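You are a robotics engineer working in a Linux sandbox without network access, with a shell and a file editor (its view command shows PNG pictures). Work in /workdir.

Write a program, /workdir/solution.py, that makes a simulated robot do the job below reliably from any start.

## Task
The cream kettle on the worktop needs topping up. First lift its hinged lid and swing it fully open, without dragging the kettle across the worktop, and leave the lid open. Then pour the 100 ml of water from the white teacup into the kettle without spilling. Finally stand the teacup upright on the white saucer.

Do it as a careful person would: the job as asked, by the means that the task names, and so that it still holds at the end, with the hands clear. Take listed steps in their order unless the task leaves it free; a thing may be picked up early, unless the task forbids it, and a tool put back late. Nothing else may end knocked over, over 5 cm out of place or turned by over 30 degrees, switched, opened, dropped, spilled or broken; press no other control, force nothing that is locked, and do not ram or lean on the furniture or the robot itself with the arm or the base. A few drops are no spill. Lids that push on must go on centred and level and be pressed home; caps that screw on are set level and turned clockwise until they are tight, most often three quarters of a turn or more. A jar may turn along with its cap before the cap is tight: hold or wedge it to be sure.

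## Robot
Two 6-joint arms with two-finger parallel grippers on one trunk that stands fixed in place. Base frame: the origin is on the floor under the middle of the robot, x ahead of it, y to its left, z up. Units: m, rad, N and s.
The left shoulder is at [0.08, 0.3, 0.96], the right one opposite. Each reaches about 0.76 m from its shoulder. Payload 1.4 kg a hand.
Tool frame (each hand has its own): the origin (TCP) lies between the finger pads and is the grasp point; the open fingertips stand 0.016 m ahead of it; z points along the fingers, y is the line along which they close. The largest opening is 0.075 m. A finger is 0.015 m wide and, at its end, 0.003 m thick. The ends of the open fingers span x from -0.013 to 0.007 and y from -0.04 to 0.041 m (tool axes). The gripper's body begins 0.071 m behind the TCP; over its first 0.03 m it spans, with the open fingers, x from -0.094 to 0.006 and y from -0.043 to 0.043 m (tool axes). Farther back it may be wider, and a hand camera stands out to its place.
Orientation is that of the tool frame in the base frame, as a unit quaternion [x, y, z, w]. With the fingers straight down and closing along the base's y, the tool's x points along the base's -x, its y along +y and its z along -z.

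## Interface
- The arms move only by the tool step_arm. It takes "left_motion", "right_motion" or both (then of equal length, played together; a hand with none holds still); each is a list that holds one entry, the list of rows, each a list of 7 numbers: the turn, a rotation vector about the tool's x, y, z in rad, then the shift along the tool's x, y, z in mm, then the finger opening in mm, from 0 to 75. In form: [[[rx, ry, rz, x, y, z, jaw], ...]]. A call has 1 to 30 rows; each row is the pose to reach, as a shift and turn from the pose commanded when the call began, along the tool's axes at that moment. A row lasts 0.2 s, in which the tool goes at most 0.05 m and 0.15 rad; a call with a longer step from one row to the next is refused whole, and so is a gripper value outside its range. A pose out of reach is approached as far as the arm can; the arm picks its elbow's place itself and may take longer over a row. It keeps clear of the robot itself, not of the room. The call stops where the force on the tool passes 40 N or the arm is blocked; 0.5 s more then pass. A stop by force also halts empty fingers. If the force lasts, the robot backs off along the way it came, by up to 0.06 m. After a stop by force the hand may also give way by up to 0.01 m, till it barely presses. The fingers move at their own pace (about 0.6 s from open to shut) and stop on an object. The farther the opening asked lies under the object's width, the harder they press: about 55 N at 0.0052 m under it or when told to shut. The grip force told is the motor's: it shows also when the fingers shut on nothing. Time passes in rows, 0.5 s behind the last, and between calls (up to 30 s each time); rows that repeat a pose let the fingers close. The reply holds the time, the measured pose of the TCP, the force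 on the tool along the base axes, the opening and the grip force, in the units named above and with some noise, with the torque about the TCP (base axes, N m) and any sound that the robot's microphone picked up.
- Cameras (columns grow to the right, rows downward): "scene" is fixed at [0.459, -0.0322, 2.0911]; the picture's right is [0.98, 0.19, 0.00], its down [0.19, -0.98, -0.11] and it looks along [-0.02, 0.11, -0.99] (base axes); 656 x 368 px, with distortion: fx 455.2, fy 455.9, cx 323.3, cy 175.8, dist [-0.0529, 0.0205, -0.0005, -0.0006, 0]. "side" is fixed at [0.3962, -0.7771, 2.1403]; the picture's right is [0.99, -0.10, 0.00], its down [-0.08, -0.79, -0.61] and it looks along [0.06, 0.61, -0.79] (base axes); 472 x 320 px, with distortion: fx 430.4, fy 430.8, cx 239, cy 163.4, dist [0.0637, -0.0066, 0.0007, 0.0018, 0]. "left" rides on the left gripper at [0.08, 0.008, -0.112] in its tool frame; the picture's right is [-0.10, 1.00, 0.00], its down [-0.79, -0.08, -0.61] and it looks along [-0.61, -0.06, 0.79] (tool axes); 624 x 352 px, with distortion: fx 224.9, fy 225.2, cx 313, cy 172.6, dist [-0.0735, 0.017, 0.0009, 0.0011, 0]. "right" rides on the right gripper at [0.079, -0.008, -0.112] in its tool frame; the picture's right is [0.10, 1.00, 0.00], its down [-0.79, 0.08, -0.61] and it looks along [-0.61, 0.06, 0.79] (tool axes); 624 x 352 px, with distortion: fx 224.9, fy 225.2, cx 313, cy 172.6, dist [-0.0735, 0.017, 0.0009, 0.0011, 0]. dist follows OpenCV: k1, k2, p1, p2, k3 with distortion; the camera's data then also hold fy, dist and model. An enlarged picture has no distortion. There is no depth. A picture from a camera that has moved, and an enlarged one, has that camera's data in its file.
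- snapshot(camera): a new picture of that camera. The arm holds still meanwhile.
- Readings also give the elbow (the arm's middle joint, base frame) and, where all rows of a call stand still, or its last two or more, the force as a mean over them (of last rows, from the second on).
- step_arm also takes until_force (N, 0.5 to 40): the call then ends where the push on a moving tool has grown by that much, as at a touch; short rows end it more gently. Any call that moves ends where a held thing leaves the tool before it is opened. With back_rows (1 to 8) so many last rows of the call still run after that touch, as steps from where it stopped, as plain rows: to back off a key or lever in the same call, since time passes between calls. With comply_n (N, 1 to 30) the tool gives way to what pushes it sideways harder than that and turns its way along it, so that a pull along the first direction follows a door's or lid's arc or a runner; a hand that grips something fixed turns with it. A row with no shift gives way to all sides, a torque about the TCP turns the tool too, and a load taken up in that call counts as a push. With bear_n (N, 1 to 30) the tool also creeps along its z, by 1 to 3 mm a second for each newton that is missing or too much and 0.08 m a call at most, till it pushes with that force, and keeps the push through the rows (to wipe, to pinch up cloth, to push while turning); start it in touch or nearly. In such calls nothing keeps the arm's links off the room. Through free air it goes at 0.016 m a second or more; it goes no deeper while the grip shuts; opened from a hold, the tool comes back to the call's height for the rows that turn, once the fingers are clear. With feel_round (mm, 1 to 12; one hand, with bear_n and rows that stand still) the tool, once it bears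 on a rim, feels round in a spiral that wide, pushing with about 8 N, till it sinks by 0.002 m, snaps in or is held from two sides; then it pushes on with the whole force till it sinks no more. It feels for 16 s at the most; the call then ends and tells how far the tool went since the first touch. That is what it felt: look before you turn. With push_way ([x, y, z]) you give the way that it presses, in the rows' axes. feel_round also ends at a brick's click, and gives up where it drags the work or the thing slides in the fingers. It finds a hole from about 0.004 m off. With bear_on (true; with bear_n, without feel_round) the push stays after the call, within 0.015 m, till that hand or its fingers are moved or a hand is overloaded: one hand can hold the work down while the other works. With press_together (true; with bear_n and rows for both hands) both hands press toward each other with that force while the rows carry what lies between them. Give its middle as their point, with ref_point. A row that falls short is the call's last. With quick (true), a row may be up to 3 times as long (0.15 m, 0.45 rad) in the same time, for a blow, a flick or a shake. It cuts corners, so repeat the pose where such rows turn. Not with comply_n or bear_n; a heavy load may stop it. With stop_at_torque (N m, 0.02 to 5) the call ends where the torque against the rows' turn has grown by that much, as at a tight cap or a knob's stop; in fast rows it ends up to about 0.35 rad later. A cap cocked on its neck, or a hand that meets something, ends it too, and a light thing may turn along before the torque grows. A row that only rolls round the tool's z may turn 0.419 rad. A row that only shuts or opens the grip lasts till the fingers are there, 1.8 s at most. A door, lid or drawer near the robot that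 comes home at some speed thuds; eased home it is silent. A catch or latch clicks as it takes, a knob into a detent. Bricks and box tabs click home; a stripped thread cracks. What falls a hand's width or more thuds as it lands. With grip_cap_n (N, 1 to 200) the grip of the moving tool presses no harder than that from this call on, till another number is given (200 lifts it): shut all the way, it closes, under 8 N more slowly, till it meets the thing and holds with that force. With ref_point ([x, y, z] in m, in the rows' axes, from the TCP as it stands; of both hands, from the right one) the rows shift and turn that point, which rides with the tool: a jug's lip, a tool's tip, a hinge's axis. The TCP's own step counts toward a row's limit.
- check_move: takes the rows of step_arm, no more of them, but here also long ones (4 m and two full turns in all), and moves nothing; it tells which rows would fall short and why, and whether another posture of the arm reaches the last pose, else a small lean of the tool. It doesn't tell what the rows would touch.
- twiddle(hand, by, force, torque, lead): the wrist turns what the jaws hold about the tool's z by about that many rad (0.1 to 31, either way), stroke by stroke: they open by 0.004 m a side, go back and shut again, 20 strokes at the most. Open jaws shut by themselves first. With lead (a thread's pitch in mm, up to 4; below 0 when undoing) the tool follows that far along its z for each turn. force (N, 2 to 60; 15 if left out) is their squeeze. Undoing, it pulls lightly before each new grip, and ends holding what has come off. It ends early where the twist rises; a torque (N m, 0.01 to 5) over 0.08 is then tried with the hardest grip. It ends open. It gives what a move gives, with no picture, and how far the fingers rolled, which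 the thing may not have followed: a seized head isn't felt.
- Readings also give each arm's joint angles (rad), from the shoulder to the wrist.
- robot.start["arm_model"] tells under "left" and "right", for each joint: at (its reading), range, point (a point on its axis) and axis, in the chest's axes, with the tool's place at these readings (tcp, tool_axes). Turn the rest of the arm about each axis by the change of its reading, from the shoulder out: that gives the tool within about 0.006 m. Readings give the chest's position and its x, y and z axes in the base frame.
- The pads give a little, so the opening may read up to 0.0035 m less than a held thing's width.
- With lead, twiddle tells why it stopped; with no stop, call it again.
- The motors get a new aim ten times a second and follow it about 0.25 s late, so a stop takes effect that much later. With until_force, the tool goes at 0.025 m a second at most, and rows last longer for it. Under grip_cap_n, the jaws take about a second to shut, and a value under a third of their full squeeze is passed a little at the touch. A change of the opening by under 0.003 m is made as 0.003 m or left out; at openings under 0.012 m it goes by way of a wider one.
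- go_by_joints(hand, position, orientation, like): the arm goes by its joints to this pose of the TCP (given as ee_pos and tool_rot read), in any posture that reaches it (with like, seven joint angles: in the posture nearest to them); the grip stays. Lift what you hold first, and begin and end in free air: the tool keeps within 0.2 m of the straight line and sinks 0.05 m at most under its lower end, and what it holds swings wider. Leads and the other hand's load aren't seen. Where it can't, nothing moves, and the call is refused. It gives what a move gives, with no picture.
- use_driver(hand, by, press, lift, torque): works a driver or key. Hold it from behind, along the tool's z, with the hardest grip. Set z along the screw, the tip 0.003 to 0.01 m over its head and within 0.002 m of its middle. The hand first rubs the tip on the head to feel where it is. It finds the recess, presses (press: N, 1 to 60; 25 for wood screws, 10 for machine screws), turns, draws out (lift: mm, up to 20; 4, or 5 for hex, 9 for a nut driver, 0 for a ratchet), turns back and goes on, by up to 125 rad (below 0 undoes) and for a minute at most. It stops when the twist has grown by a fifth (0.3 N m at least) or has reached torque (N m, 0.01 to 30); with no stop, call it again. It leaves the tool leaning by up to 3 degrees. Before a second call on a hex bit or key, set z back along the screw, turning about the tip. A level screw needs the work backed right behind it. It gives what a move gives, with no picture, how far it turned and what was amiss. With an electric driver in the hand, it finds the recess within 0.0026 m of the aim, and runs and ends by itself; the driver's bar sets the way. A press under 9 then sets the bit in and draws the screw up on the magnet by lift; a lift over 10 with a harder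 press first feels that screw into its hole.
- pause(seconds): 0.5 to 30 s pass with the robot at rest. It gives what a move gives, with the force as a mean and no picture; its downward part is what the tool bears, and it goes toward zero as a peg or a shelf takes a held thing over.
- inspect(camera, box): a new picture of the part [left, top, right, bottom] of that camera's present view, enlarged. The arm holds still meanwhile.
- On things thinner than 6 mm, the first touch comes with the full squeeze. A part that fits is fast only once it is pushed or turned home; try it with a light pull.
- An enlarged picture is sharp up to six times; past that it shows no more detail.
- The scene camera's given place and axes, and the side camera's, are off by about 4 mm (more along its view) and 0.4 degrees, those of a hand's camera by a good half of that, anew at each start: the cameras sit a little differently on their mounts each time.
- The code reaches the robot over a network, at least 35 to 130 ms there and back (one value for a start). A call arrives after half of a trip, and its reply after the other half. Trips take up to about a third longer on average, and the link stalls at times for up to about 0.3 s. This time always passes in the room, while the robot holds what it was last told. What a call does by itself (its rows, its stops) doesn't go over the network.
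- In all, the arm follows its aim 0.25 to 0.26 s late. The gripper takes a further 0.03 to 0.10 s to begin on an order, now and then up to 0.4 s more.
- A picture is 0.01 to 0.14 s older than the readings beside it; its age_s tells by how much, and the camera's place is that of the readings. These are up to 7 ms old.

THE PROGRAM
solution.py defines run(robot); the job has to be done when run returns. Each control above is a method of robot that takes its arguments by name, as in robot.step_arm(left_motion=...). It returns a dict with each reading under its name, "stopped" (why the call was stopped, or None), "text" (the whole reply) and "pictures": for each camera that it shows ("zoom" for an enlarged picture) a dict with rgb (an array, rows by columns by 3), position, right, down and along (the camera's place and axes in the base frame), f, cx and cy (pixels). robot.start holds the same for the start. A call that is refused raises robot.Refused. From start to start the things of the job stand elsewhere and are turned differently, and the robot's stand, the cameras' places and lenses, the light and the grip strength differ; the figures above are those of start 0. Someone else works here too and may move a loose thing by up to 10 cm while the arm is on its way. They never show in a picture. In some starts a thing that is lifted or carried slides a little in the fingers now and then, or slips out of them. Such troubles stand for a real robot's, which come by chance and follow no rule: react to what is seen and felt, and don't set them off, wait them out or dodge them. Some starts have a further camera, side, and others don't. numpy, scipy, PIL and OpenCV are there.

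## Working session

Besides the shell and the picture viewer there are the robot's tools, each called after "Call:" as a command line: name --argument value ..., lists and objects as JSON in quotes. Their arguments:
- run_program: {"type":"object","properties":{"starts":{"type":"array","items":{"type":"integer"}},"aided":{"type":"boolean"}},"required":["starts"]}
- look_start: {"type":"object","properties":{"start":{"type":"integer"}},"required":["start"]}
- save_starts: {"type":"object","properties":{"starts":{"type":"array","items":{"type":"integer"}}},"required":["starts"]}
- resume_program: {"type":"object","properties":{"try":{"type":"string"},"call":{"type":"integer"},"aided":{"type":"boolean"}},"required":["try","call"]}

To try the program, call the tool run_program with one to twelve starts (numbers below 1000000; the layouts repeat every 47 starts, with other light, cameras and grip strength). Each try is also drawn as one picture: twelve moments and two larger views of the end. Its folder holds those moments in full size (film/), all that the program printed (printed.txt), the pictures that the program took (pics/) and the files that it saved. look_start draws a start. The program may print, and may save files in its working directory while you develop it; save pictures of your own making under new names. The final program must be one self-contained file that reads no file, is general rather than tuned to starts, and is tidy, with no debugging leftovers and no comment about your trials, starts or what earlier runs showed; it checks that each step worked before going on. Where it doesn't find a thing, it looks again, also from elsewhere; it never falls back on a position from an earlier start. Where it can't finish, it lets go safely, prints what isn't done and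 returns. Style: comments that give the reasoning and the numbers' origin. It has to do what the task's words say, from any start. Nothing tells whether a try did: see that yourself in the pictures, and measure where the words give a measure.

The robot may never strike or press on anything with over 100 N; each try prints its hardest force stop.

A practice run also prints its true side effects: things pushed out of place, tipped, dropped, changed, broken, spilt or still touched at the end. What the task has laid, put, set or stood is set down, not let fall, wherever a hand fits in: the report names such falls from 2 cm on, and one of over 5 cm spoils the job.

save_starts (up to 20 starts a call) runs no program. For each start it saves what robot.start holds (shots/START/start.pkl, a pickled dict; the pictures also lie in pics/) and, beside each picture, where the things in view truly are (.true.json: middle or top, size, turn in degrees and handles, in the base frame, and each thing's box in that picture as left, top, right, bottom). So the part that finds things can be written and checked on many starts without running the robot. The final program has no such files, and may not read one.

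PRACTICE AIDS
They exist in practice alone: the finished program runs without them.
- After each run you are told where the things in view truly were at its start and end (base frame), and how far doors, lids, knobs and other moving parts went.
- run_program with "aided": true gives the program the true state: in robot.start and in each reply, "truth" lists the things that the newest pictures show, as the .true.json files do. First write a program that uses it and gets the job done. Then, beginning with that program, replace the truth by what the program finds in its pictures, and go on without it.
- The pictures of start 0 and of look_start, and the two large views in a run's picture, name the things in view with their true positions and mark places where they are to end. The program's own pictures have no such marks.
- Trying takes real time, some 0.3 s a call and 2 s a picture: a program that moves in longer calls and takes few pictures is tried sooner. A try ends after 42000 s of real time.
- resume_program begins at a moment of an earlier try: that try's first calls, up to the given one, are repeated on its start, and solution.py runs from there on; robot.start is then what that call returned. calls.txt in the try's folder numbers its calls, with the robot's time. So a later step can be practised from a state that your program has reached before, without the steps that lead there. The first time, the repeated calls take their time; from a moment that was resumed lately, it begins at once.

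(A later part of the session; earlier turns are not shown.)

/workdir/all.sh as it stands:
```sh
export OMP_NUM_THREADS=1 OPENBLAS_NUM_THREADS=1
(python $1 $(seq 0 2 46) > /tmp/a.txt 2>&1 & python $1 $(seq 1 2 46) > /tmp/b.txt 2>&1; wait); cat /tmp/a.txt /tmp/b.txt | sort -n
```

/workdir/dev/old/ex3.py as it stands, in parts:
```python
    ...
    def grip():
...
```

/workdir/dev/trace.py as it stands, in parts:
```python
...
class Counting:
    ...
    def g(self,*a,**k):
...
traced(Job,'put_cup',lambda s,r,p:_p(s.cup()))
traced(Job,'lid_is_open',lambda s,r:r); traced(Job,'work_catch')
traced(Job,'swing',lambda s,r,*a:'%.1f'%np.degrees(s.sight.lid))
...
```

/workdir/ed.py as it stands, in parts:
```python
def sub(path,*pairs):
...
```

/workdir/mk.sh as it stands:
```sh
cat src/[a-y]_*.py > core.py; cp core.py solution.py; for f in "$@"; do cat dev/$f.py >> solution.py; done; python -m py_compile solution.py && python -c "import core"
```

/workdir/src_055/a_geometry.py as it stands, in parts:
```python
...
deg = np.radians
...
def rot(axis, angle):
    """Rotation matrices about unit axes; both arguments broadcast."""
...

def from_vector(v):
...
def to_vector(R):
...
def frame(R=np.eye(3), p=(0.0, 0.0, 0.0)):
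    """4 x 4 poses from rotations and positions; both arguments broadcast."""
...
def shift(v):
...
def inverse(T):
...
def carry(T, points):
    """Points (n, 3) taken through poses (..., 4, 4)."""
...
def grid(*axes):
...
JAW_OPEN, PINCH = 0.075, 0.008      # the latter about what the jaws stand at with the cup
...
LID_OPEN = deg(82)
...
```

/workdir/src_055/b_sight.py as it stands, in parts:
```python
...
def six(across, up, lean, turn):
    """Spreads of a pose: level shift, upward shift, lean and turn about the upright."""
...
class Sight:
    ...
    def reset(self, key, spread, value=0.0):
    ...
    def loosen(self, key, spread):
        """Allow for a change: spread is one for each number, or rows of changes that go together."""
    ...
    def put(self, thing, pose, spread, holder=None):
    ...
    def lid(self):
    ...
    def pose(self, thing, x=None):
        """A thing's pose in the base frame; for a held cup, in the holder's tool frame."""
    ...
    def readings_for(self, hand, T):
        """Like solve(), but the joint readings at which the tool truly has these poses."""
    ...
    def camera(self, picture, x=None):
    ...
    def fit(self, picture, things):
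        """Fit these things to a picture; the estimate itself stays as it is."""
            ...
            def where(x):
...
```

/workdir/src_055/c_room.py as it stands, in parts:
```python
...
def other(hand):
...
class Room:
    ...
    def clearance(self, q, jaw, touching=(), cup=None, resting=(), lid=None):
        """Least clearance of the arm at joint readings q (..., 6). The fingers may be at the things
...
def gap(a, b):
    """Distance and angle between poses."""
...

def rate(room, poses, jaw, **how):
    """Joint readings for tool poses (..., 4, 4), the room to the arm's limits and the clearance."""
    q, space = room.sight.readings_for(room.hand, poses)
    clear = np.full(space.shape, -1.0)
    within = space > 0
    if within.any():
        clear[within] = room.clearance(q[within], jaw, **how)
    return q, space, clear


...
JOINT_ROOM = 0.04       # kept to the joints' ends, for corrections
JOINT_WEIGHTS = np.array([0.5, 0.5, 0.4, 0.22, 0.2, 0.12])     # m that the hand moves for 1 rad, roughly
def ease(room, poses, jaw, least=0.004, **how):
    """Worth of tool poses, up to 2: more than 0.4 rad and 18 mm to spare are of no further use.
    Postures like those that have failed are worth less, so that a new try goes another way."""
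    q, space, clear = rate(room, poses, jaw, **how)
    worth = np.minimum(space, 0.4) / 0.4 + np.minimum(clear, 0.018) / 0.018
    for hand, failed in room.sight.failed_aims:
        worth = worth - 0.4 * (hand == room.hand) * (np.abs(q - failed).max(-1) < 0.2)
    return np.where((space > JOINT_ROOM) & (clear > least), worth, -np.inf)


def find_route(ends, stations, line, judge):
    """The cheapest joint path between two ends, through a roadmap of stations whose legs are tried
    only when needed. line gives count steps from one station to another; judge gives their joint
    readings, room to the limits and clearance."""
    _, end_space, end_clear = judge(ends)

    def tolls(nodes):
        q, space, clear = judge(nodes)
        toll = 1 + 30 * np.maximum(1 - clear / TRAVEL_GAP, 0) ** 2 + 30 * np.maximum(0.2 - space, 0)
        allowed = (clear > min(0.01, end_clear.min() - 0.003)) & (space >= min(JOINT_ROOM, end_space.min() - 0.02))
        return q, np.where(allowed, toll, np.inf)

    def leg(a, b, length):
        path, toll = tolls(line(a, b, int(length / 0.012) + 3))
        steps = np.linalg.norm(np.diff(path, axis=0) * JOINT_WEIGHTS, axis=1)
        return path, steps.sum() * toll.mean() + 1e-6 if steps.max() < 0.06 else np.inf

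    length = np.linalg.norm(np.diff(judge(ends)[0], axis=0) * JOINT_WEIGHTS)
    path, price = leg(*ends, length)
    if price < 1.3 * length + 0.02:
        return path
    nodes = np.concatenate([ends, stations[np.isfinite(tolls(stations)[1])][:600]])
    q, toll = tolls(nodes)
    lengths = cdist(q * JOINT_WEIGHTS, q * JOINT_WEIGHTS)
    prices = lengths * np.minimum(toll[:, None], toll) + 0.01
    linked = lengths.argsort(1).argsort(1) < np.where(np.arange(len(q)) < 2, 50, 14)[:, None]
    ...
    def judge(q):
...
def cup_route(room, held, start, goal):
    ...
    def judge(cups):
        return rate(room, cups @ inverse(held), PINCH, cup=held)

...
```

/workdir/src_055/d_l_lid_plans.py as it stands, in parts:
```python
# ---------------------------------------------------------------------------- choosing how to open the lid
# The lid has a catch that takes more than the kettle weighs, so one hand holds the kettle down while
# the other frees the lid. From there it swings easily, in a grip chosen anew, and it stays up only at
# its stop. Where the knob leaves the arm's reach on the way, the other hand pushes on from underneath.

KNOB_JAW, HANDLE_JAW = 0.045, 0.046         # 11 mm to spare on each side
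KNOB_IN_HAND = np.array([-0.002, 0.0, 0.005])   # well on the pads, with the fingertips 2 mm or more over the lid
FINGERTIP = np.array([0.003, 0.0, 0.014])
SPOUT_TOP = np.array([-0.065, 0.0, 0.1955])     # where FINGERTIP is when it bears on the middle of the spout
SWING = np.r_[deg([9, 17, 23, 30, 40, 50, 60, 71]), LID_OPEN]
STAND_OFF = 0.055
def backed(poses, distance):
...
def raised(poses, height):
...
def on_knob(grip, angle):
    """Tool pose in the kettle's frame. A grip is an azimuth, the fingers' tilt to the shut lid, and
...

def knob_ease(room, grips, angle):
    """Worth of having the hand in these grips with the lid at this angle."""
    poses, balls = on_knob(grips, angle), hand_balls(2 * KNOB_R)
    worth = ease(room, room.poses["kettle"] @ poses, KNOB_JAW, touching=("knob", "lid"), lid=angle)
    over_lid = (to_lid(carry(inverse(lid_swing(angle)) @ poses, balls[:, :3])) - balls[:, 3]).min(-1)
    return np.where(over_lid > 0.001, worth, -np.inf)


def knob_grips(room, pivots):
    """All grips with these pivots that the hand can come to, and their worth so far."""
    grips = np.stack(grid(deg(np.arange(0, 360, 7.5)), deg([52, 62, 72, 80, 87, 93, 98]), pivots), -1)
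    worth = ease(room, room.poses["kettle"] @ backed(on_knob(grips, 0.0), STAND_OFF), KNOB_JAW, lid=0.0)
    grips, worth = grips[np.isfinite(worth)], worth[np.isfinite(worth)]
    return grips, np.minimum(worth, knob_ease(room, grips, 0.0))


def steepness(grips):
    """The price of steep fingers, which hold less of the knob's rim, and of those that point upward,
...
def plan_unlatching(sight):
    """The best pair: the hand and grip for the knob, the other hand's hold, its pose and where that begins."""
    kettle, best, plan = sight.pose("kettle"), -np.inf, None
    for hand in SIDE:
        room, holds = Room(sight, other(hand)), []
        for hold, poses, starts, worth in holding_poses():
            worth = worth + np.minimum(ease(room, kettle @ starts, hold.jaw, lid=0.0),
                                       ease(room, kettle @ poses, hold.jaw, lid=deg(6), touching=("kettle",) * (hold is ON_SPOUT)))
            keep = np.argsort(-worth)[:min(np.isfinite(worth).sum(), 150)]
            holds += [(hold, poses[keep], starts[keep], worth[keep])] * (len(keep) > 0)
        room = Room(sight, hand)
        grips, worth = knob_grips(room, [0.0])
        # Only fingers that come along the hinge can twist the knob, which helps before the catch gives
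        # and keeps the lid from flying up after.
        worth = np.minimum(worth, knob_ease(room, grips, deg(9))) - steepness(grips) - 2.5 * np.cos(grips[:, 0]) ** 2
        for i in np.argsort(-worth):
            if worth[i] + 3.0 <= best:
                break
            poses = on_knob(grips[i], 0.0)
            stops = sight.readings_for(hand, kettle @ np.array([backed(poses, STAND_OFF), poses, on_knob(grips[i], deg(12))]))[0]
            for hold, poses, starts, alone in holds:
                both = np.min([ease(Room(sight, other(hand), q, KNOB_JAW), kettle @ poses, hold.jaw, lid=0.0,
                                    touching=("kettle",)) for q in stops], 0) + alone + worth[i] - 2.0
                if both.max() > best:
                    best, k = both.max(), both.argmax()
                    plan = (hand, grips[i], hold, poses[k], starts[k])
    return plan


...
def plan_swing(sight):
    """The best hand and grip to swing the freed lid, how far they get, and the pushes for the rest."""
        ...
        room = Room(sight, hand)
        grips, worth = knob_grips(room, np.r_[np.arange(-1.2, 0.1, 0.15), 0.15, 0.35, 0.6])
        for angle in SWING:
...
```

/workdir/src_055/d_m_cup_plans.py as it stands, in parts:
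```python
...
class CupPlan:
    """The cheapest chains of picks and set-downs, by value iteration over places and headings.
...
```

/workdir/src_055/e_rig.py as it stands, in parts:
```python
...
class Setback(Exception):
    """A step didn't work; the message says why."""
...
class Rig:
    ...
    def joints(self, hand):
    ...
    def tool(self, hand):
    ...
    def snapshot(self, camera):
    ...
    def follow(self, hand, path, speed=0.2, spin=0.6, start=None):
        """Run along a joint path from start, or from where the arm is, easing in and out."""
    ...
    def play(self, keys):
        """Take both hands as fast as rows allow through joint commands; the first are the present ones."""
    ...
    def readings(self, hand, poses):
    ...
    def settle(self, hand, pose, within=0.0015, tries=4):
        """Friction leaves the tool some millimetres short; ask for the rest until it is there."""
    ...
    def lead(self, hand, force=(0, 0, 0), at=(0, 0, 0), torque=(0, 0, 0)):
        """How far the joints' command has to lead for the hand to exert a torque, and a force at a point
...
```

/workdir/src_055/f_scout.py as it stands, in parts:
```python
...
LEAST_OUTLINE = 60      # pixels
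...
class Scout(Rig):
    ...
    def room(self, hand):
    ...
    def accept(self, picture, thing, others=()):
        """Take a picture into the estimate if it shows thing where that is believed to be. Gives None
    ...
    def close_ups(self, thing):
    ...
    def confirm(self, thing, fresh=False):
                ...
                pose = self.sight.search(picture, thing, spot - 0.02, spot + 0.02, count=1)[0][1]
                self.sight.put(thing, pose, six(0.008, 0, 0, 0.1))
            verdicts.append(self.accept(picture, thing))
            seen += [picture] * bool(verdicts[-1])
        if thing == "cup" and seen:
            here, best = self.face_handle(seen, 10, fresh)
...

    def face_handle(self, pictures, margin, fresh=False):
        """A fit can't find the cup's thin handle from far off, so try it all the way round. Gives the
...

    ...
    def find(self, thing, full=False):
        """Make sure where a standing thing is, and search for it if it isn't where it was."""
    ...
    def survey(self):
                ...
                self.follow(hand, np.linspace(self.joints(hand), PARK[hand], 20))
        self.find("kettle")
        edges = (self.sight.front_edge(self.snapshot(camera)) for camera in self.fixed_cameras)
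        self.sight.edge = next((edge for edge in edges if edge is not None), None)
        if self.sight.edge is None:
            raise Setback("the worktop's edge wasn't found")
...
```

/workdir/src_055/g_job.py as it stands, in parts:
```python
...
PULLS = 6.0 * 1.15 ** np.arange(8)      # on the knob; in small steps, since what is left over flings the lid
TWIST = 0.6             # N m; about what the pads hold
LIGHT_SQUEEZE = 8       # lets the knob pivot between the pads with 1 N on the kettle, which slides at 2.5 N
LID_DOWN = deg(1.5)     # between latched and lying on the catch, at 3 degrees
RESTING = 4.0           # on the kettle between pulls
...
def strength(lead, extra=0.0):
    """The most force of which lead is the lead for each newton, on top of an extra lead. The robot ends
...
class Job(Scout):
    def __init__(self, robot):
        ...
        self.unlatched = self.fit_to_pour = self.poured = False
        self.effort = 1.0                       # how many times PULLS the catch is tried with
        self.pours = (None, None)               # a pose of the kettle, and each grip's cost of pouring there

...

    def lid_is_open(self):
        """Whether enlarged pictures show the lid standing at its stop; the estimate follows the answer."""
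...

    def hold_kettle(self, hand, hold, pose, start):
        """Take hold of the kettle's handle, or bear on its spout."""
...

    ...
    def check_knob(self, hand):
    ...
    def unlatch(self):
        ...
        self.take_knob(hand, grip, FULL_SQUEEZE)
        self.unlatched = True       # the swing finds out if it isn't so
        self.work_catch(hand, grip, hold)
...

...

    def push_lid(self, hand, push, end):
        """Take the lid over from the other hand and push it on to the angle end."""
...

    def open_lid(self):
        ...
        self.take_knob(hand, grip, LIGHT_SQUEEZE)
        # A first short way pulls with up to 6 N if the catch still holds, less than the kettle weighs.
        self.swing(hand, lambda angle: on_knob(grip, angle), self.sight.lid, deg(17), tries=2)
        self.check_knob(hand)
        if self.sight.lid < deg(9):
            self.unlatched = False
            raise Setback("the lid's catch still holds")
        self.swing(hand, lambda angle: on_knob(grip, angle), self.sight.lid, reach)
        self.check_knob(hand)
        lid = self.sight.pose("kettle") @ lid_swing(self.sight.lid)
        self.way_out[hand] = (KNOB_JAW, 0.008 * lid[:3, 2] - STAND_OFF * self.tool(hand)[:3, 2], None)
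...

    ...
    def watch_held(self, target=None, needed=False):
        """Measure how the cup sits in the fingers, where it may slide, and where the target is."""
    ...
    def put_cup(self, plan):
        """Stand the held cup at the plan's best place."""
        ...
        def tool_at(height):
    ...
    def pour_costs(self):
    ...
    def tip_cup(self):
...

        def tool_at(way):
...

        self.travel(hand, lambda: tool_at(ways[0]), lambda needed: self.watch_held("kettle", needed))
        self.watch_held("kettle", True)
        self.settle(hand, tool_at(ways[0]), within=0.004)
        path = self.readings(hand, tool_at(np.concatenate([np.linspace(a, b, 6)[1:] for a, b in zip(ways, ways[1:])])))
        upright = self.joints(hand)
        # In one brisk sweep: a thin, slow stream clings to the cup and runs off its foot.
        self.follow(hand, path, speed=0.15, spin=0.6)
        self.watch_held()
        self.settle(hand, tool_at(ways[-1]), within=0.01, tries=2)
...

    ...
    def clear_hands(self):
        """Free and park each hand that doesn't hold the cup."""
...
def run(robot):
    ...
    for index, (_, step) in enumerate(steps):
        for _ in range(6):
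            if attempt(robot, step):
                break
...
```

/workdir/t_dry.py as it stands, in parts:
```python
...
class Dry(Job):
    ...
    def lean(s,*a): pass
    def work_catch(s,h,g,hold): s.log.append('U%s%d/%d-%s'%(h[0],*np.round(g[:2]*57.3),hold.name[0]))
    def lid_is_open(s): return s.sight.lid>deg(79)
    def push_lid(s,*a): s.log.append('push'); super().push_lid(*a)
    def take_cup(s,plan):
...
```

```bash
cd /workdir && cat > /tmp/e1.py <<'EOF'
from ed import sub
sub('src/d_l_lid_plans.py',
('''# The lid has a catch that takes more than the kettle weighs, so one hand holds the kettle down while
# the other frees the lid. From there''','''# The lid has a catch that takes more than the kettle weighs, so one hand holds the kettle down while
# the other frees the lid. A plain pull would wind up the soft arm and fling lid and kettle when the
# catch gives, so the fingers lie down on the lid's rim and pry the knob up from the stiff wrist.
# From there'''),
('''FINGERTIP = np.array([0.003, 0.0, 0.014])
''','''RIM_IN_HAND = np.array([0.006, 0.033, -0.05])   # where a finger's flat side lies on the lid's rim
PRY_TILT = deg(98.5)                            # a degree past that touch
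FINGERTIP = np.array([0.003, 0.0, 0.014])
'''),
('''def knob_ease(room, grips, angle):''','''def lying(grip):
    """The same grip, pivoted about the knob until the fingers lie on the lid."""
    return grip * [1, 0, 0] + [0, PRY_TILT, 0]


def knob_ease(room, grips, angle):'''),
('''def knob_grips(room, pivots):
    """All grips with these pivots that the hand can come to, and their worth so far."""
    grips = np.stack(grid(deg(np.arange(0, 360, 7.5)), deg([52, 62, 72, 80, 87, 93, 98]), pivots), -1)
''','''def knob_grips(room, tilts, pivots):
    """All grips with these tilts and pivots that the hand can come to, and their worth so far."""
    grips = np.stack(grid(deg(np.arange(0, 360, 7.5)), tilts, pivots), -1)
'''),
('''        grips, worth = knob_grips(room, [0.0])
        # Only fingers that come along the hinge can twist the knob, which helps before the catch gives
        # and keeps the lid from flying up after.
        worth = np.minimum(worth, knob_ease(room, grips, deg(9))) - steepness(grips) - 2.5 * np.cos(grips[:, 0]) ** 2
        for i in np.argsort(-worth):
            if worth[i] + 3.0 <= best:
                break
            poses = on_knob(grips[i], 0.0)
            stops = sight.readings_for(hand, kettle @ np.array([backed(poses, STAND_OFF), poses, on_knob(grips[i], deg(12))]))[0]
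''','''        grips, worth = knob_grips(room, deg([87, 93]), [0.0])
        for angle in (0.0, deg(9)):
            # Lifted off the lid for this test, since that touch is meant.
            prying = kettle @ raised(on_knob(lying(grips), angle), 0.008)
            worth = np.minimum(worth, ease(room, prying, KNOB_JAW, touching=("knob", "lid"), lid=angle))
        # The farther behind the knob a finger bears on the rim, the better the lever.
        lever = RIM_IN_HAND[1] * np.abs(np.sin(grips[:, 0])) + (RIM_IN_HAND - KNOB_IN_HAND)[2] * np.cos(grips[:, 0])
        worth = np.where(lever > 0.01, worth - steepness(grips) + 50 * np.minimum(lever, 0.05), -np.inf)
        for i in np.argsort(-worth):
            if worth[i] + 3.0 <= best:
                break
            stops = [backed(on_knob(grips[i], 0.0), STAND_OFF), on_knob(lying(grips[i]), 0.0), on_knob(grips[i], deg(12))]
            stops = sight.readings_for(hand, kettle @ np.array(stops))[0]
'''),
('''        grips, worth = knob_grips(room, np.r_[np.arange(-1.2, 0.1, 0.15), 0.15, 0.35, 0.6])''',
'''        grips, worth = knob_grips(room, deg([52, 62, 72, 80, 87, 93, 98]), np.r_[np.arange(-1.2, 0.1, 0.15), 0.15, 0.35, 0.6])'''),
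)
sub('src/c_room.py',
('''def rate(room, poses, jaw, **how):
    """Joint readings for tool poses (..., 4, 4), the room to the arm's limits and the clearance."""
    q, space = room.sight.readings_for(room.hand, poses)
    clear = np.full(space.shape, -1.0)
    within = space > 0
''','''def rate(room, poses, jaw, least_space=0.0, **how):
    """Joint readings for tool poses (..., 4, 4), the room to the arm's limits and the clearance.
    Poses with less room than least_space count as blocked."""
    q, space = room.sight.readings_for(room.hand, poses)
    clear = np.full(space.shape, -1.0)
    within = space > least_space
'''),
('''    q, space, clear = rate(room, poses, jaw, **how)
    worth = np.minimum(space''','''    q, space, clear = rate(room, poses, jaw, JOINT_ROOM, **how)
    worth = np.minimum(space'''),
('''    return np.where((space > JOINT_ROOM) & (clear > least), worth, -np.inf)''','''    return np.where(clear > least, worth, -np.inf)'''),
('''    _, end_space, end_clear = judge(ends)
''','''    end_q, end_space, end_clear = judge(ends)
'''),
('''        allowed = (clear > min(0.01, end_clear.min() - 0.003)) & (space >= min(JOINT_ROOM, end_space.min() - 0.02))
''','''        # Only near an end that is itself tight may the way be tight, too.
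        floor = (end_clear - 0.003 + 0.15 * cdist(q * JOINT_WEIGHTS, end_q * JOINT_WEIGHTS)).min(1)
        allowed = (clear > np.minimum(floor, 0.01)) & (space >= min(JOINT_ROOM, end_space.min() - 0.02))
'''),
('''    length = np.linalg.norm(np.diff(judge(ends)[0], axis=0) * JOINT_WEIGHTS)''','''    length = np.linalg.norm(np.diff(end_q, axis=0) * JOINT_WEIGHTS)'''),
('''        return rate(room, cups @ inverse(held), PINCH, cup=held)''','''        return rate(room, cups @ inverse(held), PINCH, -np.inf, cup=held)'''),
)
sub('src/f_scout.py',
('''                self.sight.put(thing, pose, six(0.008, 0, 0, 0.1))
            verdicts''','''                self.sight.put(thing, pose, six(0.008, 0, 0, 0.1))
            elif thing == "kettle":
                self.allow_for_nudge(picture, thing)
            verdicts'''),
('''    def face_handle(self''','''    def allow_for_nudge(self, picture, thing):
        """A round thing that was turned a little still half fits where it was. So a freer fit is tried,
        and the estimate is left that free where it fits clearly better."""
        cov, tight = self.sight.cov.copy(), self.sight.fit(picture, [thing]).support[thing][0]
        if tight < 0.75:
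            self.sight.loosen(thing, six(0.01, 0, 0, 0.2))
            if self.sight.fit(picture, [thing]).support[thing][0] < tight + 0.1:
                self.sight.cov = cov

    def face_handle(self'''),
)
s=open('src/g_job.py').read()
a=s.index('PULLS = '); b=s.index('LIGHT_SQUEEZE')
s=s[:a]+'''# How hard to pry on the knob and to pull it, in small steps, since what is left over flings the lid.
# The pads hold about 48 N in all.
PULSES = [(pry, 3.0) for pry in np.linspace(4.5, 27, 6)] + [(27.0, pull) for pull in np.arange(5.0, 14, 2)]
'''+s[b:]
a=s.index('    def lid_is_open'); b=s.index('    def hold_kettle')
s=s[:a]+'''    def shows_lid_open(self, pictures):
        """Whether pictures show the lid standing at its stop; the estimate follows the answer."""
        self.sight.loosen("kettle", six(0.002, 0, 0, 0.03))
        shares = []
        for angle in (LID_DOWN, LID_OPEN):
            self.sight.reset("lid", deg(1.5), angle)
            found = np.reshape([self.sight.fit(picture, ["kettle"]).support["lid"] for picture in pictures], (-1, 2))
            shares.append(found[:, 0] @ found[:, 1] / max(found[:, 1].sum(), LEAST_OUTLINE))
        # The open kettle's dark mouth passes for half of a shut lid.
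        is_open = shares[1] > max(0.6 * shares[0], 0.2)
        self.sight.reset("lid", deg(1.5), LID_OPEN if is_open else LID_DOWN)
        return is_open

    def lid_is_open(self):
        self.find("kettle")
        return self.shows_lid_open(list(self.close_ups("kettle")))

'''+s[b:]
a=s.index('        self.unlatched = True       # the swing'); b=s.index('    def push_lid')
s=s[:a]+'''        if not self.work_catch(hand, grip, hold):
            raise Setback("the lid's catch didn't give")
        self.unlatched = True
        self.clear_hands()

    def work_catch(self, hand, grip, hold):
        """Pry and pull ever harder, and press with the other hand meanwhile; tells whether the knob came
        up. The soft arm stores each force like a spring, so it is brief and taken back at once."""
        holder, kettle, shut = other(hand), self.sight.pose("kettle"), self.tool(hand)
        knob = shut @ shift(KNOB_IN_HAND) @ frame(rot(Y, grip[1] - PRY_TILT))
        pull = self.lead(hand, Z, KNOB_IN_HAND)
        # The finger that is nearer to the hinge bears on the rim.
        pry = pull - self.lead(hand, Z, RIM_IN_HAND * [1, np.sign(kettle[:3, 0] @ shut[:3, 1]), 1])
        through = carry(inverse(self.tool(holder)) @ kettle, hold.through[None])[0]
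        press, rest = self.lead(holder, kettle[:3, :3] @ hold.force, through), self.joints(holder)
        resting, last = rest + self.lead(holder, -RESTING * Z), self.joints(hand)
        turn, limit, effort = np.zeros(3), 0.005, self.effort
        self.effort = min(effort + 0.5, 2.0)
        for lever, force in PULSES:
            base = self.readings(hand, frame(from_vector(turn) @ knob[:3, :3], knob[:3, 3]) @ shift(-KNOB_IN_HAND))
            # The kettle's own weight holds it down against some 5 N of the pull.
            force = min(effort * force, strength(pull, lever * pry), strength(press) + 5.0)
            taut, hard = base + 3.0 * pry + 2.0 * pull, base + lever * pry + force * pull
            down = rest + np.clip(force + 0.5 * lever, 8.0, strength(press)) * press
            # The arm takes three rows to build up the whole force.
            self.play({hand: [last, taut] + 4 * [hard] + [taut, taut], holder: [resting] + 6 * [down] + [resting]})
            last = taut
            self.check_knob(hand)
            # While the catch holds, the pads give by 3 mm at first and 2 mm a pull at most; the freed
            # knob jumps by 5 mm or more.
            rise = carry(self.tool(hand), KNOB_IN_HAND[None])[0, 2] - knob[2, 3]
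            if rise > limit:
                break
            limit = min(rise + 0.0035, 0.008)
            # The next pulse begins from where the fingers have come to lie, unless they keep slipping.
            turn = np.clip(to_vector(self.tool(hand)[:3, :3] @ knob[:3, :3].T), -deg(7), deg(7))
        self.play({hand: np.linspace(last, self.readings(hand, shut) + pull, 4), holder: 4 * [resting]})
        return rise > limit

    def swing(self, hand, poses, start, end):
        """Take the lid from the angle start to end with the tool poses that poses(angle) gives in the
        kettle's frame. A few newtons against its stop would drag the kettle, so the last of the way is
        measured by the hand's camera. From 3 degrees short of its stop it goes home by itself."""
        angles = deg(np.arange(0, 95, 0.5))
        for aim_at in [min(end, LID_OPEN - deg(8))] + 4 * [end + deg(1)]:
            kettle = self.sight.pose("kettle")
            kettle = shift((self.tool(hand) - kettle @ poses(start))[:3, 3]) @ kettle
            # The arm lags upward, where it is soft, and would pull the kettle along where it is stiff.
            # So it goes in short pieces, each from where it has really got to.
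            stops = np.linspace(start, aim_at, int(abs(aim_at - start) / deg(7)) + 2)
            for piece in zip(stops, stops[1:]):
                way = kettle @ np.array([poses(angle) for angle in np.linspace(*piece, 5)[1:]])
                self.follow(hand, self.readings(hand, way), 0.03, 0.35)
                if gap(self.tool(hand), way[-1])[0] > 0.022:     # the joints' friction explains 15 mm
                    raise Setback("the lid doesn't follow the hand")
            distances = gap(self.tool(hand), kettle @ np.array([poses(angle) for angle in angles]))[0]
            self.sight.reset("lid", deg(3), angles[distances.argmin()])
            self.sight.loosen("kettle", six(0.001, 0, 0, 0.01))
            seen = self.accept(self.snapshot(hand), "kettle")
            start = self.sight.lid
            if start > end - (deg(2) if seen else 0.0):
                break

'''+s[b:]
open('src/g_job.py','w').write(s)
sub('src/g_job.py',
('''        self.effort = 1.0                       # how many times PULLS the catch is tried with''','''        self.effort = 1.0                       # how many times the pulls of PULSES the catch gets next'''),
('''        # A first short way pulls with up to 6 N if the catch still holds, less than the kettle weighs.
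        self.swing(hand, lambda angle: on_knob(grip, angle), self.sight.lid, deg(17), tries=2)
        self.check_knob(hand)
        if self.sight.lid < deg(9):
            self.unlatched = False
            raise Setback("the lid's catch still holds")
        self.swing(hand, lambda angle: on_knob(grip, angle), self.sight.lid, reach)
        self.check_knob(hand)
''','''        self.unlatched = False      # unless the lid follows
        self.swing(hand, lambda angle: on_knob(grip, angle), self.sight.lid, reach)
        self.check_knob(hand)
        self.unlatched = True
'''),
('''        self.watch_held("kettle", True)
        self.settle(hand, tool_at(ways[0]), within=0.004)
''','''        self.watch_held("kettle", True)
        if not self.shows_lid_open([self.snapshot(hand), *self.close_ups("kettle")]):
            raise Setback("the lid isn't open any more")
        if rate(self.room(hand), tool_at(ways), PINCH, -0.15, cup=self.sight.pose("cup"))[2].min() < 0.002:
            raise Setback("the pour has to be planned anew for how the cup sits now")
        self.settle(hand, tool_at(ways[0]), within=0.004)
'''),
('''                return
            self.find("kettle")
            if not self.sight.holder:
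''','''                return
            if self.sight.lid < LID_OPEN / 2:
                if self.sight.holder:
                    self.put_cup(CupPlan(self.sight, self.taken_from, self.pour_costs()))
                self.open_lid()
            self.find("kettle")
            if not self.sight.holder:
'''),
('for _ in range(6):\n            if attempt','for _ in range(8):\n            if attempt'),
)
EOF
PYTHONPATH=. python /tmp/e1.py && sed -i "s/traced(Job,'lid_is_open',lambda s,r:r)/traced(Job,'shows_lid_open',lambda s,r,p:r)/" dev/trace.py && sh mk.sh trace spy && sh all.sh t_lid.py | cut -d'|' -f1
```

```text
 0 [0.6  0.14]  -71 0.9s ('r', [113, 87], 'spout', [52, 75, 0], -0.073) 
 1 [0.59 0.01]   11 1.1s ('l', [270, 87], 'spout', [-8, 83, 0], -0.078) 
 2 [ 0.47 -0.16]  169 2.1s ('l', [113, 87], 'spout', [-105, 65, 70], -0.065) 
 3 [0.64 0.04]   57 0.6s ('l', [248, 87], 'spout', [-8, 83, 0], -0.078) 
 4 [0.68 0.04]  -87 0.6s ('r', [113, 87], 'spout', [68, 83, 0], -0.07) 
 5 [ 0.65 -0.02] -127 0.9s ('r', [128, 87], 'spout', [90, 83, -70], -0.068) 
 6 [ 0.72 -0.04]  159 0.3s ('r', [240, 93], 'handle', [180, 75, 0], 0.089) 
 7 [0.64 0.08] -155 0.9s ('l', [113, 87], 'handle', [180, 75, 0], 0.089) 
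 8 [ 0.64 -0.11]  -76 0.6s ('r', [113, 87], 'spout', [15, 83, 0], -0.078) 
 9 [0.62 0.  ]   45 0.6s ('l', [248, 87], 'spout', [-8, 83, 0], -0.078) 
10 [ 0.56 -0.08]  147 1.4s ('l', [135, 87], 'spout', [-83, 83, 35], -0.068) 
11 [0.55 0.03]  -29 0.8s ('r', [113, 87], 'spout', [15, 75, 0], -0.077) 
12 [ 0.67 -0.04]  176 0.6s ('r', [240, 93], 'handle', [180, 75, 0], 0.089) 
13 [0.55 0.14]  127 1.0s ('l', [248, 87], 'spout', [-67, 83, 0], -0.07) 
14 [0.66 0.08]  134 0.9s ('r', [248, 93], 'handle', [180, 75, 0], 0.089) 
15 [0.57 0.01] -169 1.6s ('l', [113, 87], 'handle', [180, 75, 0], 0.089) 
16 [ 0.61 -0.03] -159 1.5s ('l', [113, 87], 'handle', [180, 75, 0], 0.089) 
17 [0.61 0.03]   45 0.7s ('l', [248, 87], 'spout', [-15, 75, 0], -0.077) 
18 [0.65 0.07]  153 0.9s ('r', [240, 87], 'handle', [180, 75, 0], 0.089) 
19 [ 0.74 -0.15]  160 0.3s ('r', [233, 93], 'handle', [180, 97, 0], 0.096) 
20 [0.67 0.06]   98 0.5s ('l', [248, 87], 'spout', [-53, 83, 0], -0.073) 
21 [0.73 0.09]  113 0.3s ('l', [225, 93], 'spout', [-90, 102, 70], -0.068) 
22 [0.6  0.02]  129 0.9s ('l', [248, 87], 'spout', [-67, 83, 0], -0.07) 
23 [ 0.68 -0.01]   80 0.4s ('l', [248, 87], 'spout', [-38, 83, 0], -0.076) 
24 [ 0.6  -0.06]  117 0.9s ('l', [240, 87], 'spout', [-53, 83, 0], -0.073) 
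25 [ 0.58 -0.06] -164 1.8s ('l', [113, 87], 'handle', [180, 75, 0], 0.089) 
26 [0.55 0.03]   21 0.9s ('l', [263, 87], 'spout', [-8, 83, 0], -0.078) 
27 [ 0.63 -0.01]   29 0.9s ('l', [255, 87], 'spout', [-8, 83, 0], -0.078) 
28 [ 0.59 -0.01]   -3 1.4s ('r', [90, 87], 'spout', [15, 83, 0], -0.078) 
29 [0.67 0.07]   15 1.4s ('l', [278, 87], 'spout', [30, 83, 0], -0.077) 
30 [0.61 0.04] -131 1.1s ('r', [128, 87], 'spout', [75, 83, 0], -0.069) 
31 [0.65 0.11] -180 0.7s ('l', [120, 87], 'handle', [-173, 75, 27], 0.089) 
32 [0.66 0.05] -180 0.7s ('l', [120, 87], 'handle', [180, 75, 0], 0.089) 
33 [0.54 0.  ]  -21 0.9s ('r', [98, 87], 'spout', [-15, 83, 0], -0.078) 
34 [0.68 0.05]   27 7.0s ('l', [270, 87], 'spout', [-8, 83, 0], -0.078) 
35 [ 0.59 -0.08] -176 1.3s ('l', [113, 87], 'handle', [180, 75, 0], 0.089) 
36 [0.64 0.04]  -59 0.7s ('r', [113, 87], 'spout', [-8, 83, 0], -0.078) 
37 [ 0.7 -0.1] -171 0.3s ('r', [225, 93], 'handle', [120, 85, -87], 0.091) 
38 [ 0.52 -0.12] -171 1.8s ('l', [113, 87], 'handle', [180, 75, 0], 0.089) 
39 [0.71 0.07] -123 0.4s ('l', [113, 87], 'handle', [172, 75, -27], 0.089) 
40 [0.7  0.02] -165 0.3s ('l', [128, 93], 'handle', [180, 75, 0], 0.097) 
41 [0.57 0.05]   -2 1.7s ('r', [90, 87], 'spout', [15, 83, 0], -0.078) 
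42 [ 0.62 -0.03]   45 0.6s ('l', [248, 87], 'spout', [-15, 75, 0], -0.077) 
43 [0.59 0.01]  120 0.9s ('l', [248, 87], 'spout', [-53, 83, 0], -0.073) 
44 [ 0.65 -0.01] -134 0.9s ('r', [135, 87], 'spout', [98, 83, -70], -0.066) 
45 [0.66 0.02] -100 0.8s ('r', [113, 87], 'spout', [53, 83, 0], -0.073) 
46 [0.67 0.04]   53 0.5s ('l', [248, 87], 'spout', [-8, 83, 0], -0.078) 
```

```bash
cd /workdir && cat > /tmp/e2.py <<'EOF'
from ed import sub
sub('src/g_job.py',
('''            base = self.readings(hand, frame(from_vector(turn) @ knob[:3, :3], knob[:3, 3]) @ shift(-KNOB_IN_HAND))
''','''            lie = frame(from_vector(turn) @ knob[:3, :3], knob[:3, 3])
            base = self.readings(hand, lie @ shift(-KNOB_IN_HAND))
'''),
('''        self.play({hand: np.linspace(last, self.readings(hand, shut) + pull, 4), holder: 4 * [resting]})
''','''        # Back off the rim; a newton of pull stays, so that the lid isn't pressed home again.
        base = self.readings(hand, lie @ frame(rot(Y, PRY_TILT - grip[1])) @ shift(-KNOB_IN_HAND))
        self.play({hand: np.linspace(last, base + pull, 4), holder: 4 * [resting]})
'''))
sub('t_dry.py',("s.log.append('U%s%d/%d-%s'%(h[0],*np.round(g[:2]*57.3),hold.name[0]))","s.log.append('U%s%d/%d-%s'%(h[0],*np.round(g[:2]*57.3),hold.name[0])); return True"),
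("    def push_lid(s,*a)","    def shows_lid_open(s,p): return s.sight.lid>deg(79)\n    def close_ups(s,t): return []\n    def push_lid(s,*a)"))
EOF
PYTHONPATH=. python /tmp/e2.py && sh mk.sh trace spy && timeout 570 sh all.sh t_dry.py | cut -c1-140
```

```text
 0 202s cpu  20s Ur113/87-s l9 l1P
 1 192s cpu  19s Ul270/87-s push l1P
 2 206s cpu  30s Ul113/87-s l8 r2P
 3 195s cpu  19s Ul248/87-s l8 l1P
 4 168s cpu  16s Ur113/87-s r1P
 5 207s cpu  24s Ur128/87-s l9 l2P
 6 212s cpu  23s Ur240/93-h l6 r2P
 7 172s cpu  25s Ul113/87-h l2P
 8 203s cpu  22s Ur113/87-s l6 r1P
 9 199s cpu  18s Ul248/87-s l9 r2P
10 201s cpu  30s Ul135/87-s l9 r2P
11 194s cpu  21s Ur113/87-s l5 r1P
12 206s cpu  23s Ur240/93-h r9 r2P
13 233s cpu  28s Ul248/87-s l5 l5 r2P
14 203s cpu  25s Ur248/93-h l5 r2P
15 207s cpu  31s Ul113/87-h l6 r2P
16 209s cpu  30s Ul113/87-h l9 l2P
17 198s cpu  20s Ul248/87-s l1P r0
18 205s cpu  24s Ur240/87-h l0 r2P
19 213s cpu  23s Ur233/93-h l5 r2P
20 204s cpu  20s Ul248/87-s l9 r2P
21 204s cpu  17s Ul225/93-s l5 l2P
22 209s cpu  25s Ul248/87-s l9 r2P
23 166s cpu  16s Ul248/87-s l2P
24 197s cpu  24s Ul240/87-s l7 r1P
25 200s cpu  30s Ul113/87-h l1P r1
26 199s cpu  19s Ul263/87-s l5 l1P
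27 194s cpu  19s Ul255/87-s push l1P
28 229s cpu  21s Ur90/87-s push l6 r1P
29 192s cpu  17s Ul278/87-s push l1P
30 205s cpu  29s Ur128/87-s l8 l2P
31 203s cpu  24s Ul120/87-h l5 l2P
32 203s cpu  23s Ul120/87-h l9 l2P
33 194s cpu  19s Ur98/87-s l0 r1P
34 255s cpu  24s Ul270/87-s push push l0 l2P
35 207s cpu  30s Ul113/87-h l9 l2P
36 204s cpu  20s Ur113/87-s l6 r2P
37 245s cpu  21s Ur225/93-h l6 l3P r0
38 210s cpu  34s Ul113/87-h l8 l2P
39 207s cpu  21s Ul113/87-h l9 l2P
40 205s cpu  21s Ul128/93-h l5 l2P
41 230s cpu  21s Ur90/87-s push l6 l1P
42 199s cpu  19s Ul248/87-s l1P r0
43 242s cpu  29s Ul248/87-s l6 l9 r2P
44 202s cpu  24s Ur135/87-s r0 r2P
45 206s cpu  21s Ur113/87-s l6 r2P
46 198s cpu  17s Ul248/87-s l8 l2P
```

Call:
run_program --starts '[21,17,40,37,28,8]' --aided true

```text
start 21: the program ran to its end; ended at 420 s after 249 calls; force stops 0; side effects: none; picture: runs/060_start21/film.png
truly, at the start (base frame, m): kettle lid middle [0.732, 0.088, 1.109], turned to -0.0 degrees (shut 0.0, open 82.0); teacup middle [0.427, 0.279, 0.941], turned 69.0 degrees; kettle middle [0.722, 0.114, 1.008], turned 113.0 degrees; saucer middle [0.483, -0.211, 0.92], turned -1.0 degrees; dishwasher power button middle [0.4, 0.22, 0.771], slid to -0.0 (shut 0.0, open 0.002); dishwasher start button middle [0.4, -0.12, 0.771], slid to -0.0 (shut 0.0, open 0.002); dishwasher program dial middle [0.391, 0.16, 0.777], turned to 0.0 degrees (shut 0.0, open 240.0); top right waiters' station drawer middle [0.626, -0.422, 0.788], slid to 0.0 (shut 0.0, open 0.475); second right waiters' station drawer middle [0.626, -0.422, 0.642], slid to 0.0 (shut 0.0, open 0.475); kettle base middle [0.728, -0.265, 0.921], turned -90.0 degrees
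truly, at the end (base frame, m): kettle lid middle [0.711, 0.137, 1.166], turned to 82.0 degrees (shut 0.0, open 82.0); teacup middle [0.475, -0.208, 0.947], turned 175.0 degrees; kettle middle [0.72, 0.117, 1.008], turned 114.0 degrees; saucer middle [0.483, -0.211, 0.92], turned -1.0 degrees
truly, parts that move: kettle lid turns from 0 (shut) to 82 (open) degrees: -0 at the start, -0 to 82 on the way, 82 at the end; dishwasher power button slides from 0 (shut) to 2 (open) mm: -0 at the start, -0 to -0 on the way, -0 at the end; dishwasher start button slides from 0 (shut) to 2 (open) mm: -0 at the start, -0 to -0 on the way, -0 at the end; dishwasher program dial turns from 0 (shut) to 240 (open) degrees: 0 at the start, 0 to 0 on the way, 0 at the end; top right waiters' station drawer slides from 0 (shut) to 475 (open) mm: 0 at the start, 0 to 0 on the way, 0 at the end; second right waiters' station drawer slides from 0 (shut) to 475 (open) mm: 0 at the start, 0 to 0 on the way, 0 at the end; coffee machine pod lever turns from 0 (shut) to 95 (open) degrees: -0 at the start, -0 to -0 on the way, -0 at the end; kettle switch turns from 0 (shut) to 14 (open) degrees: -0 at the start, -0 to -0 on the way, 0 at the end
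Done: the lid is open, the water is in the kettle and the cup stands on the saucer.

start 17: the program ran to its end; ended at 407 s after 254 calls; force stops 0; side effects: none; picture: runs/060_start17/film.png
truly, at the start (base frame, m): kettle lid middle [0.609, 0.026, 1.109], turned to -0.0 degrees (shut 0.0, open 82.0); teacup middle [0.586, 0.281, 0.941], turned 130.0 degrees; kettle middle [0.629, 0.045, 1.008], turned 45.0 degrees; saucer middle [0.482, -0.351, 0.92], turned -21.0 degrees; dishwasher power button middle [0.4, 0.22, 0.771], slid to -0.0 (shut 0.0, open 0.002); dishwasher program dial middle [0.391, 0.16, 0.777], turned to 0.0 degrees (shut 0.0, open 240.0); dishwasher start button middle [0.4, -0.12, 0.771], slid to -0.0 (shut 0.0, open 0.002); top right waiters' station drawer middle [0.626, -0.422, 0.788], slid to 0.0 (shut 0.0, open 0.475); kettle base middle [0.693, -0.302, 0.921], turned -90.0 degrees; second right waiters' station drawer middle [0.626, -0.422, 0.642], slid to 0.0 (shut 0.0, open 0.475)
truly, at the end (base frame, m): kettle lid middle [0.646, 0.062, 1.166], turned to 82.0 degrees (shut 0.0, open 82.0); teacup middle [0.469, -0.348, 0.947], turned 160.0 degrees; kettle middle [0.631, 0.046, 1.008], turned 46.0 degrees; saucer middle [0.482, -0.351, 0.92], turned -21.0 degrees
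truly, parts that move: kettle lid turns from 0 (shut) to 82 (open) degrees: -0 at the start, -0 to 82 on the way, 82 at the end; dishwasher power button slides from 0 (shut) to 2 (open) mm: -0 at the start, -0 to -0 on the way, -0 at the end; dishwasher program dial turns from 0 (shut) to 240 (open) degrees: 0 at the start, 0 to 0 on the way, 0 at the end; dishwasher start button slides from 0 (shut) to 2 (open) mm: -0 at the start, -0 to -0 on the way, -0 at the end; top right waiters' station drawer slides from 0 (shut) to 475 (open) mm: 0 at the start, 0 to 0 on the way, 0 at the end; second right waiters' station drawer slides from 0 (shut) to 475 (open) mm: 0 at the start, 0 to 0 on the way, 0 at the end; kettle switch turns from 0 (shut) to 14 (open) degrees: -0 at the start, -0 to -0 on the way, 0 at the end; coffee machine pod lever turns from 0 (shut) to 95 (open) degrees: -0 at the start, -0 to -0 on the way, -0 at the end
Done: the lid is open, the water is in the kettle and the cup stands on the saucer.

start 40: the program ran to its end; ended at 482 s after 283 calls; force stops 0; side effects: none; picture: runs/060_start40/film.png
truly, at the start (base frame, m): kettle lid middle [0.705, 0.018, 1.109], turned to -0.0 degrees (shut 0.0, open 82.0); teacup middle [0.514, 0.307, 0.941], turned 115.0 degrees; kettle middle [0.678, 0.011, 1.008], turned -165.0 degrees; saucer middle [0.504, -0.237, 0.92], turned -65.0 degrees; dishwasher program dial middle [0.391, 0.26, 0.777], turned to 0.0 degrees (shut 0.0, open 240.0); dishwasher power button middle [0.4, 0.32, 0.771], slid to -0.0 (shut 0.0, open 0.002); dishwasher start button middle [0.4, -0.02, 0.771], slid to -0.0 (shut 0.0, open 0.002); top right waiters' station drawer middle [0.626, -0.322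, 0.788], slid to 0.0 (shut 0.0, open 0.475); kettle switch middle [0.629, 0.098, 0.932], turned to -0.0 degrees (shut 0.0, open 14.0); second right waiters' station drawer middle [0.626, -0.322, 0.642], slid to 0.0 (shut 0.0, open 0.475); dishwasher door middle [0.437, 0.22, 0.467], turned to -0.0 degrees (shut 0.0, open 88.0)
truly, at the end (base frame, m): kettle lid middle [0.657, 0.001, 1.166], turned to 81.9 degrees (shut 0.0, open 82.0); teacup middle [0.496, -0.235, 0.947], turned 161.0 degrees; kettle middle [0.677, 0.008, 1.008], turned -165.0 degrees; saucer middle [0.504, -0.237, 0.92], turned -65.0 degrees; coffee machine pod lever middle [0.685, -0.55, 1.145], turned to -0.0 degrees (shut 0.0, open 95.0)
truly, parts that move: kettle lid turns from 0 (shut) to 82 (open) degrees: -0 at the start, -0 to 82 on the way, 81.9 at the end; dishwasher program dial turns from 0 (shut) to 240 (open) degrees: 0 at the start, 0 to 0 on the way, 0 at the end; dishwasher power button slides from 0 (shut) to 2 (open) mm: -0 at the start, -0 to -0 on the way, -0 at the end; dishwasher start button slides from 0 (shut) to 2 (open) mm: -0 at the start, -0 to -0 on the way, -0 at the end; top right waiters' station drawer slides from 0 (shut) to 475 (open) mm: 0 at the start, 0 to 0 on the way, 0 at the end; kettle switch turns from 0 (shut) to 14 (open) degrees: -0 at the start, -0 to -0 on the way, 0 at the end; second right waiters' station drawer slides from 0 (shut) to 475 (open) mm: 0 at the start, 0 to 0 on the way, 0 at the end; dishwasher door turns from 0 (shut) to 88 (open) degrees: -0 at the start, -0 to -0 on the way, -0 at the end
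Setback: the right hand didn't get to the kettle
Done: the lid is open, the water is in the kettle and the cup stands on the saucer.

start 37: the program ran to its end; ended at 479 s after 290 calls; force stops 0; side effects: none; picture: runs/060_start37/film.png
truly, at the start (base frame, m): kettle lid middle [0.698, -0.095, 1.109], turned to -0.0 degrees (shut 0.0, open 82.0); teacup middle [0.432, 0.076, 0.941], turned -10.0 degrees; kettle middle [0.67, -0.099, 1.008], turned -171.0 degrees; saucer middle [0.437, -0.381, 0.92], turned -163.0 degrees; dishwasher power button middle [0.35, 0.22, 0.771], slid to -0.0 (shut 0.0, open 0.002); dishwasher program dial middle [0.341, 0.16, 0.777], turned to 0.0 degrees (shut 0.0, open 240.0); top right waiters' station drawer middle [0.576, -0.422, 0.788], slid to 0.0 (shut 0.0, open 0.475); dishwasher start button middle [0.35, -0.12, 0.771], slid to -0.0 (shut 0.0, open 0.002)
truly, at the end (base frame, m): kettle lid middle [0.646, -0.103, 1.166], turned to 81.8 degrees (shut 0.0, open 82.0); teacup middle [0.429, -0.381, 0.947], turned 173.0 degrees; kettle middle [0.667, -0.099, 1.008], turned -172.0 degrees; saucer middle [0.437, -0.381, 0.92], turned -163.0 degrees; coffee machine pod lever middle [0.635, -0.65, 1.145], turned to -0.0 degrees (shut 0.0, open 95.0)
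truly, parts that move: kettle lid turns from 0 (shut) to 82 (open) degrees: -0 at the start, -0 to 82 on the way, 81.8 at the end; dishwasher power button slides from 0 (shut) to 2 (open) mm: -0 at the start, -0 to -0 on the way, -0 at the end; dishwasher program dial turns from 0 (shut) to 240 (open) degrees: 0 at the start, 0 to 0 on the way, 0 at the end; top right waiters' station drawer slides from 0 (shut) to 475 (open) mm: 0 at the start, 0 to 0 on the way, 0 at the end; dishwasher start button slides from 0 (shut) to 2 (open) mm: -0 at the start, -0 to -0 on the way, -0 at the end; coffee machine pod lever turns from 0 (shut) to 95 (open) degrees: -0 at the start, -0 to -0 on the way, -0 at the end; kettle switch turns from 0 (shut) to 14 (open) degrees: -0 at the start, -0 to -0 on the way, 0 at the end; washing-up liquid's pump slides from 0 (shut) to 15 (open) mm: -0 at the start, -0 to -0 on the way, -0 at the end
Done: the lid is open, the water is in the kettle and the cup stands on the saucer.

start 28: the program ran to its end; ended at 565 s after 333 calls; force stops 0; side effects: none; picture: runs/060_start28/film.png
truly, at the start (base frame, m): kettle lid middle [0.589, -0.014, 1.109], turned to -0.0 degrees (shut 0.0, open 82.0); teacup middle [0.431, 0.178, 0.941], turned 38.0 degrees; kettle middle [0.617, -0.016, 1.008], turned -3.0 degrees; saucer middle [0.474, -0.337, 0.92], turned 146.0 degrees; dishwasher power button middle [0.4, 0.22, 0.771], slid to -0.0 (shut 0.0, open 0.002); dishwasher program dial middle [0.391, 0.16, 0.777], turned to 0.0 degrees (shut 0.0, open 240.0); dishwasher start button middle [0.4, -0.12, 0.771], slid to -0.0 (shut 0.0, open 0.002); top right waiters' station drawer middle [0.626, -0.422, 0.788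], slid to 0.0 (shut 0.0, open 0.475); kettle switch middle [0.637, -0.113, 0.932], turned to -0.0 degrees (shut 0.0, open 14.0); second right waiters' station drawer middle [0.626, -0.422, 0.642], slid to 0.0 (shut 0.0, open 0.475); kettle base middle [0.728, -0.335, 0.921], turned -90.0 degrees
truly, at the end (base frame, m): kettle lid middle [0.645, -0.013, 1.166], turned to 81.9 degrees (shut 0.0, open 82.0); teacup middle [0.465, -0.343, 0.947], turned -142.0 degrees; kettle middle [0.623, -0.013, 1.008], turned -4.0 degrees; saucer middle [0.474, -0.337, 0.92], turned 146.0 degrees; coffee machine pod lever middle [0.685, -0.65, 1.145], turned to -0.0 degrees (shut 0.0, open 95.0)
truly, parts that move: kettle lid turns from 0 (shut) to 82 (open) degrees: -0 at the start, -0 to 82 on the way, 81.9 at the end; dishwasher power button slides from 0 (shut) to 2 (open) mm: -0 at the start, -0 to -0 on the way, -0 at the end; dishwasher program dial turns from 0 (shut) to 240 (open) degrees: 0 at the start, 0 to 0 on the way, 0 at the end; dishwasher start button slides from 0 (shut) to 2 (open) mm: -0 at the start, -0 to -0 on the way, -0 at the end; top right waiters' station drawer slides from 0 (shut) to 475 (open) mm: 0 at the start, 0 to 0 on the way, 0 at the end; kettle switch turns from 0 (shut) to 14 (open) degrees: -0 at the start, -0 to -0 on the way, 0 at the end; second right waiters' station drawer slides from 0 (shut) to 475 (open) mm: 0 at the start, 0 to 0 on the way, 0 at the end; coffee machine pod lever turns from 0 (shut) to 95 (open) degrees: -0 at the start, -0 to -0 on the way, -0 at the end
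Setback: the lid's catch didn't give
Done: the lid is open, the water is in the kettle and the cup stands on the saucer.

start 8: the program ran to its end; ended at 414 s after 259 calls; force stops 0; side effects: none; picture: runs/060_start8/film.png
truly, at the start (base frame, m): kettle lid middle [0.645, -0.107, 1.109], turned to -0.0 degrees (shut 0.0, open 82.0); teacup middle [0.465, 0.251, 0.941], turned 29.0 degrees; kettle middle [0.652, -0.135, 1.008], turned -76.0 degrees; saucer middle [0.426, -0.386, 0.92], turned 72.0 degrees; dishwasher start button middle [0.35, -0.27, 0.771], slid to -0.0 (shut 0.0, open 0.002); dishwasher power button middle [0.35, 0.07, 0.771], slid to -0.0 (shut 0.0, open 0.002); dishwasher program dial middle [0.341, 0.01, 0.777], turned to 0.0 degrees (shut 0.0, open 240.0); top right waiters' station drawer middle [0.576, -0.572, 0.788], slid to 0.0 (shut 0.0, open 0.475); kettle switch middle [0.563, -0.181, 0.932], turned to -0.0 degrees (shut 0.0, open 14.0)
truly, at the end (base frame, m): kettle lid middle [0.659, -0.154, 1.166], turned to 82.0 degrees (shut 0.0, open 82.0); teacup middle [0.42, -0.388, 0.947], turned -159.0 degrees; kettle middle [0.653, -0.133, 1.008], turned -75.0 degrees; saucer middle [0.426, -0.386, 0.92], turned 72.0 degrees
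truly, parts that move: kettle lid turns from 0 (shut) to 82 (open) degrees: -0 at the start, -0 to 82 on the way, 82 at the end; dishwasher start button slides from 0 (shut) to 2 (open) mm: -0 at the start, -0 to -0 on the way, -0 at the end; dishwasher power button slides from 0 (shut) to 2 (open) mm: -0 at the start, -0 to -0 on the way, -0 at the end; dishwasher program dial turns from 0 (shut) to 240 (open) degrees: 0 at the start, 0 to 0 on the way, 0 at the end; top right waiters' station drawer slides from 0 (shut) to 475 (open) mm: 0 at the start, 0 to 0 on the way, 0 at the end; kettle switch turns from 0 (shut) to 14 (open) degrees: -0 at the start, -0 to -0 on the way, 0 at the end; washing-up liquid's pump slides from 0 (shut) to 15 (open) mm: -0 at the start, -0 to -0 on the way, -0 at the end; tap spout turns from 0 (shut) to 60 (open) degrees: 0 at the start, 0 to 0 on the way, 0 at the end
Done: the lid is open, the water is in the kettle and the cup stands on the saucer.
```

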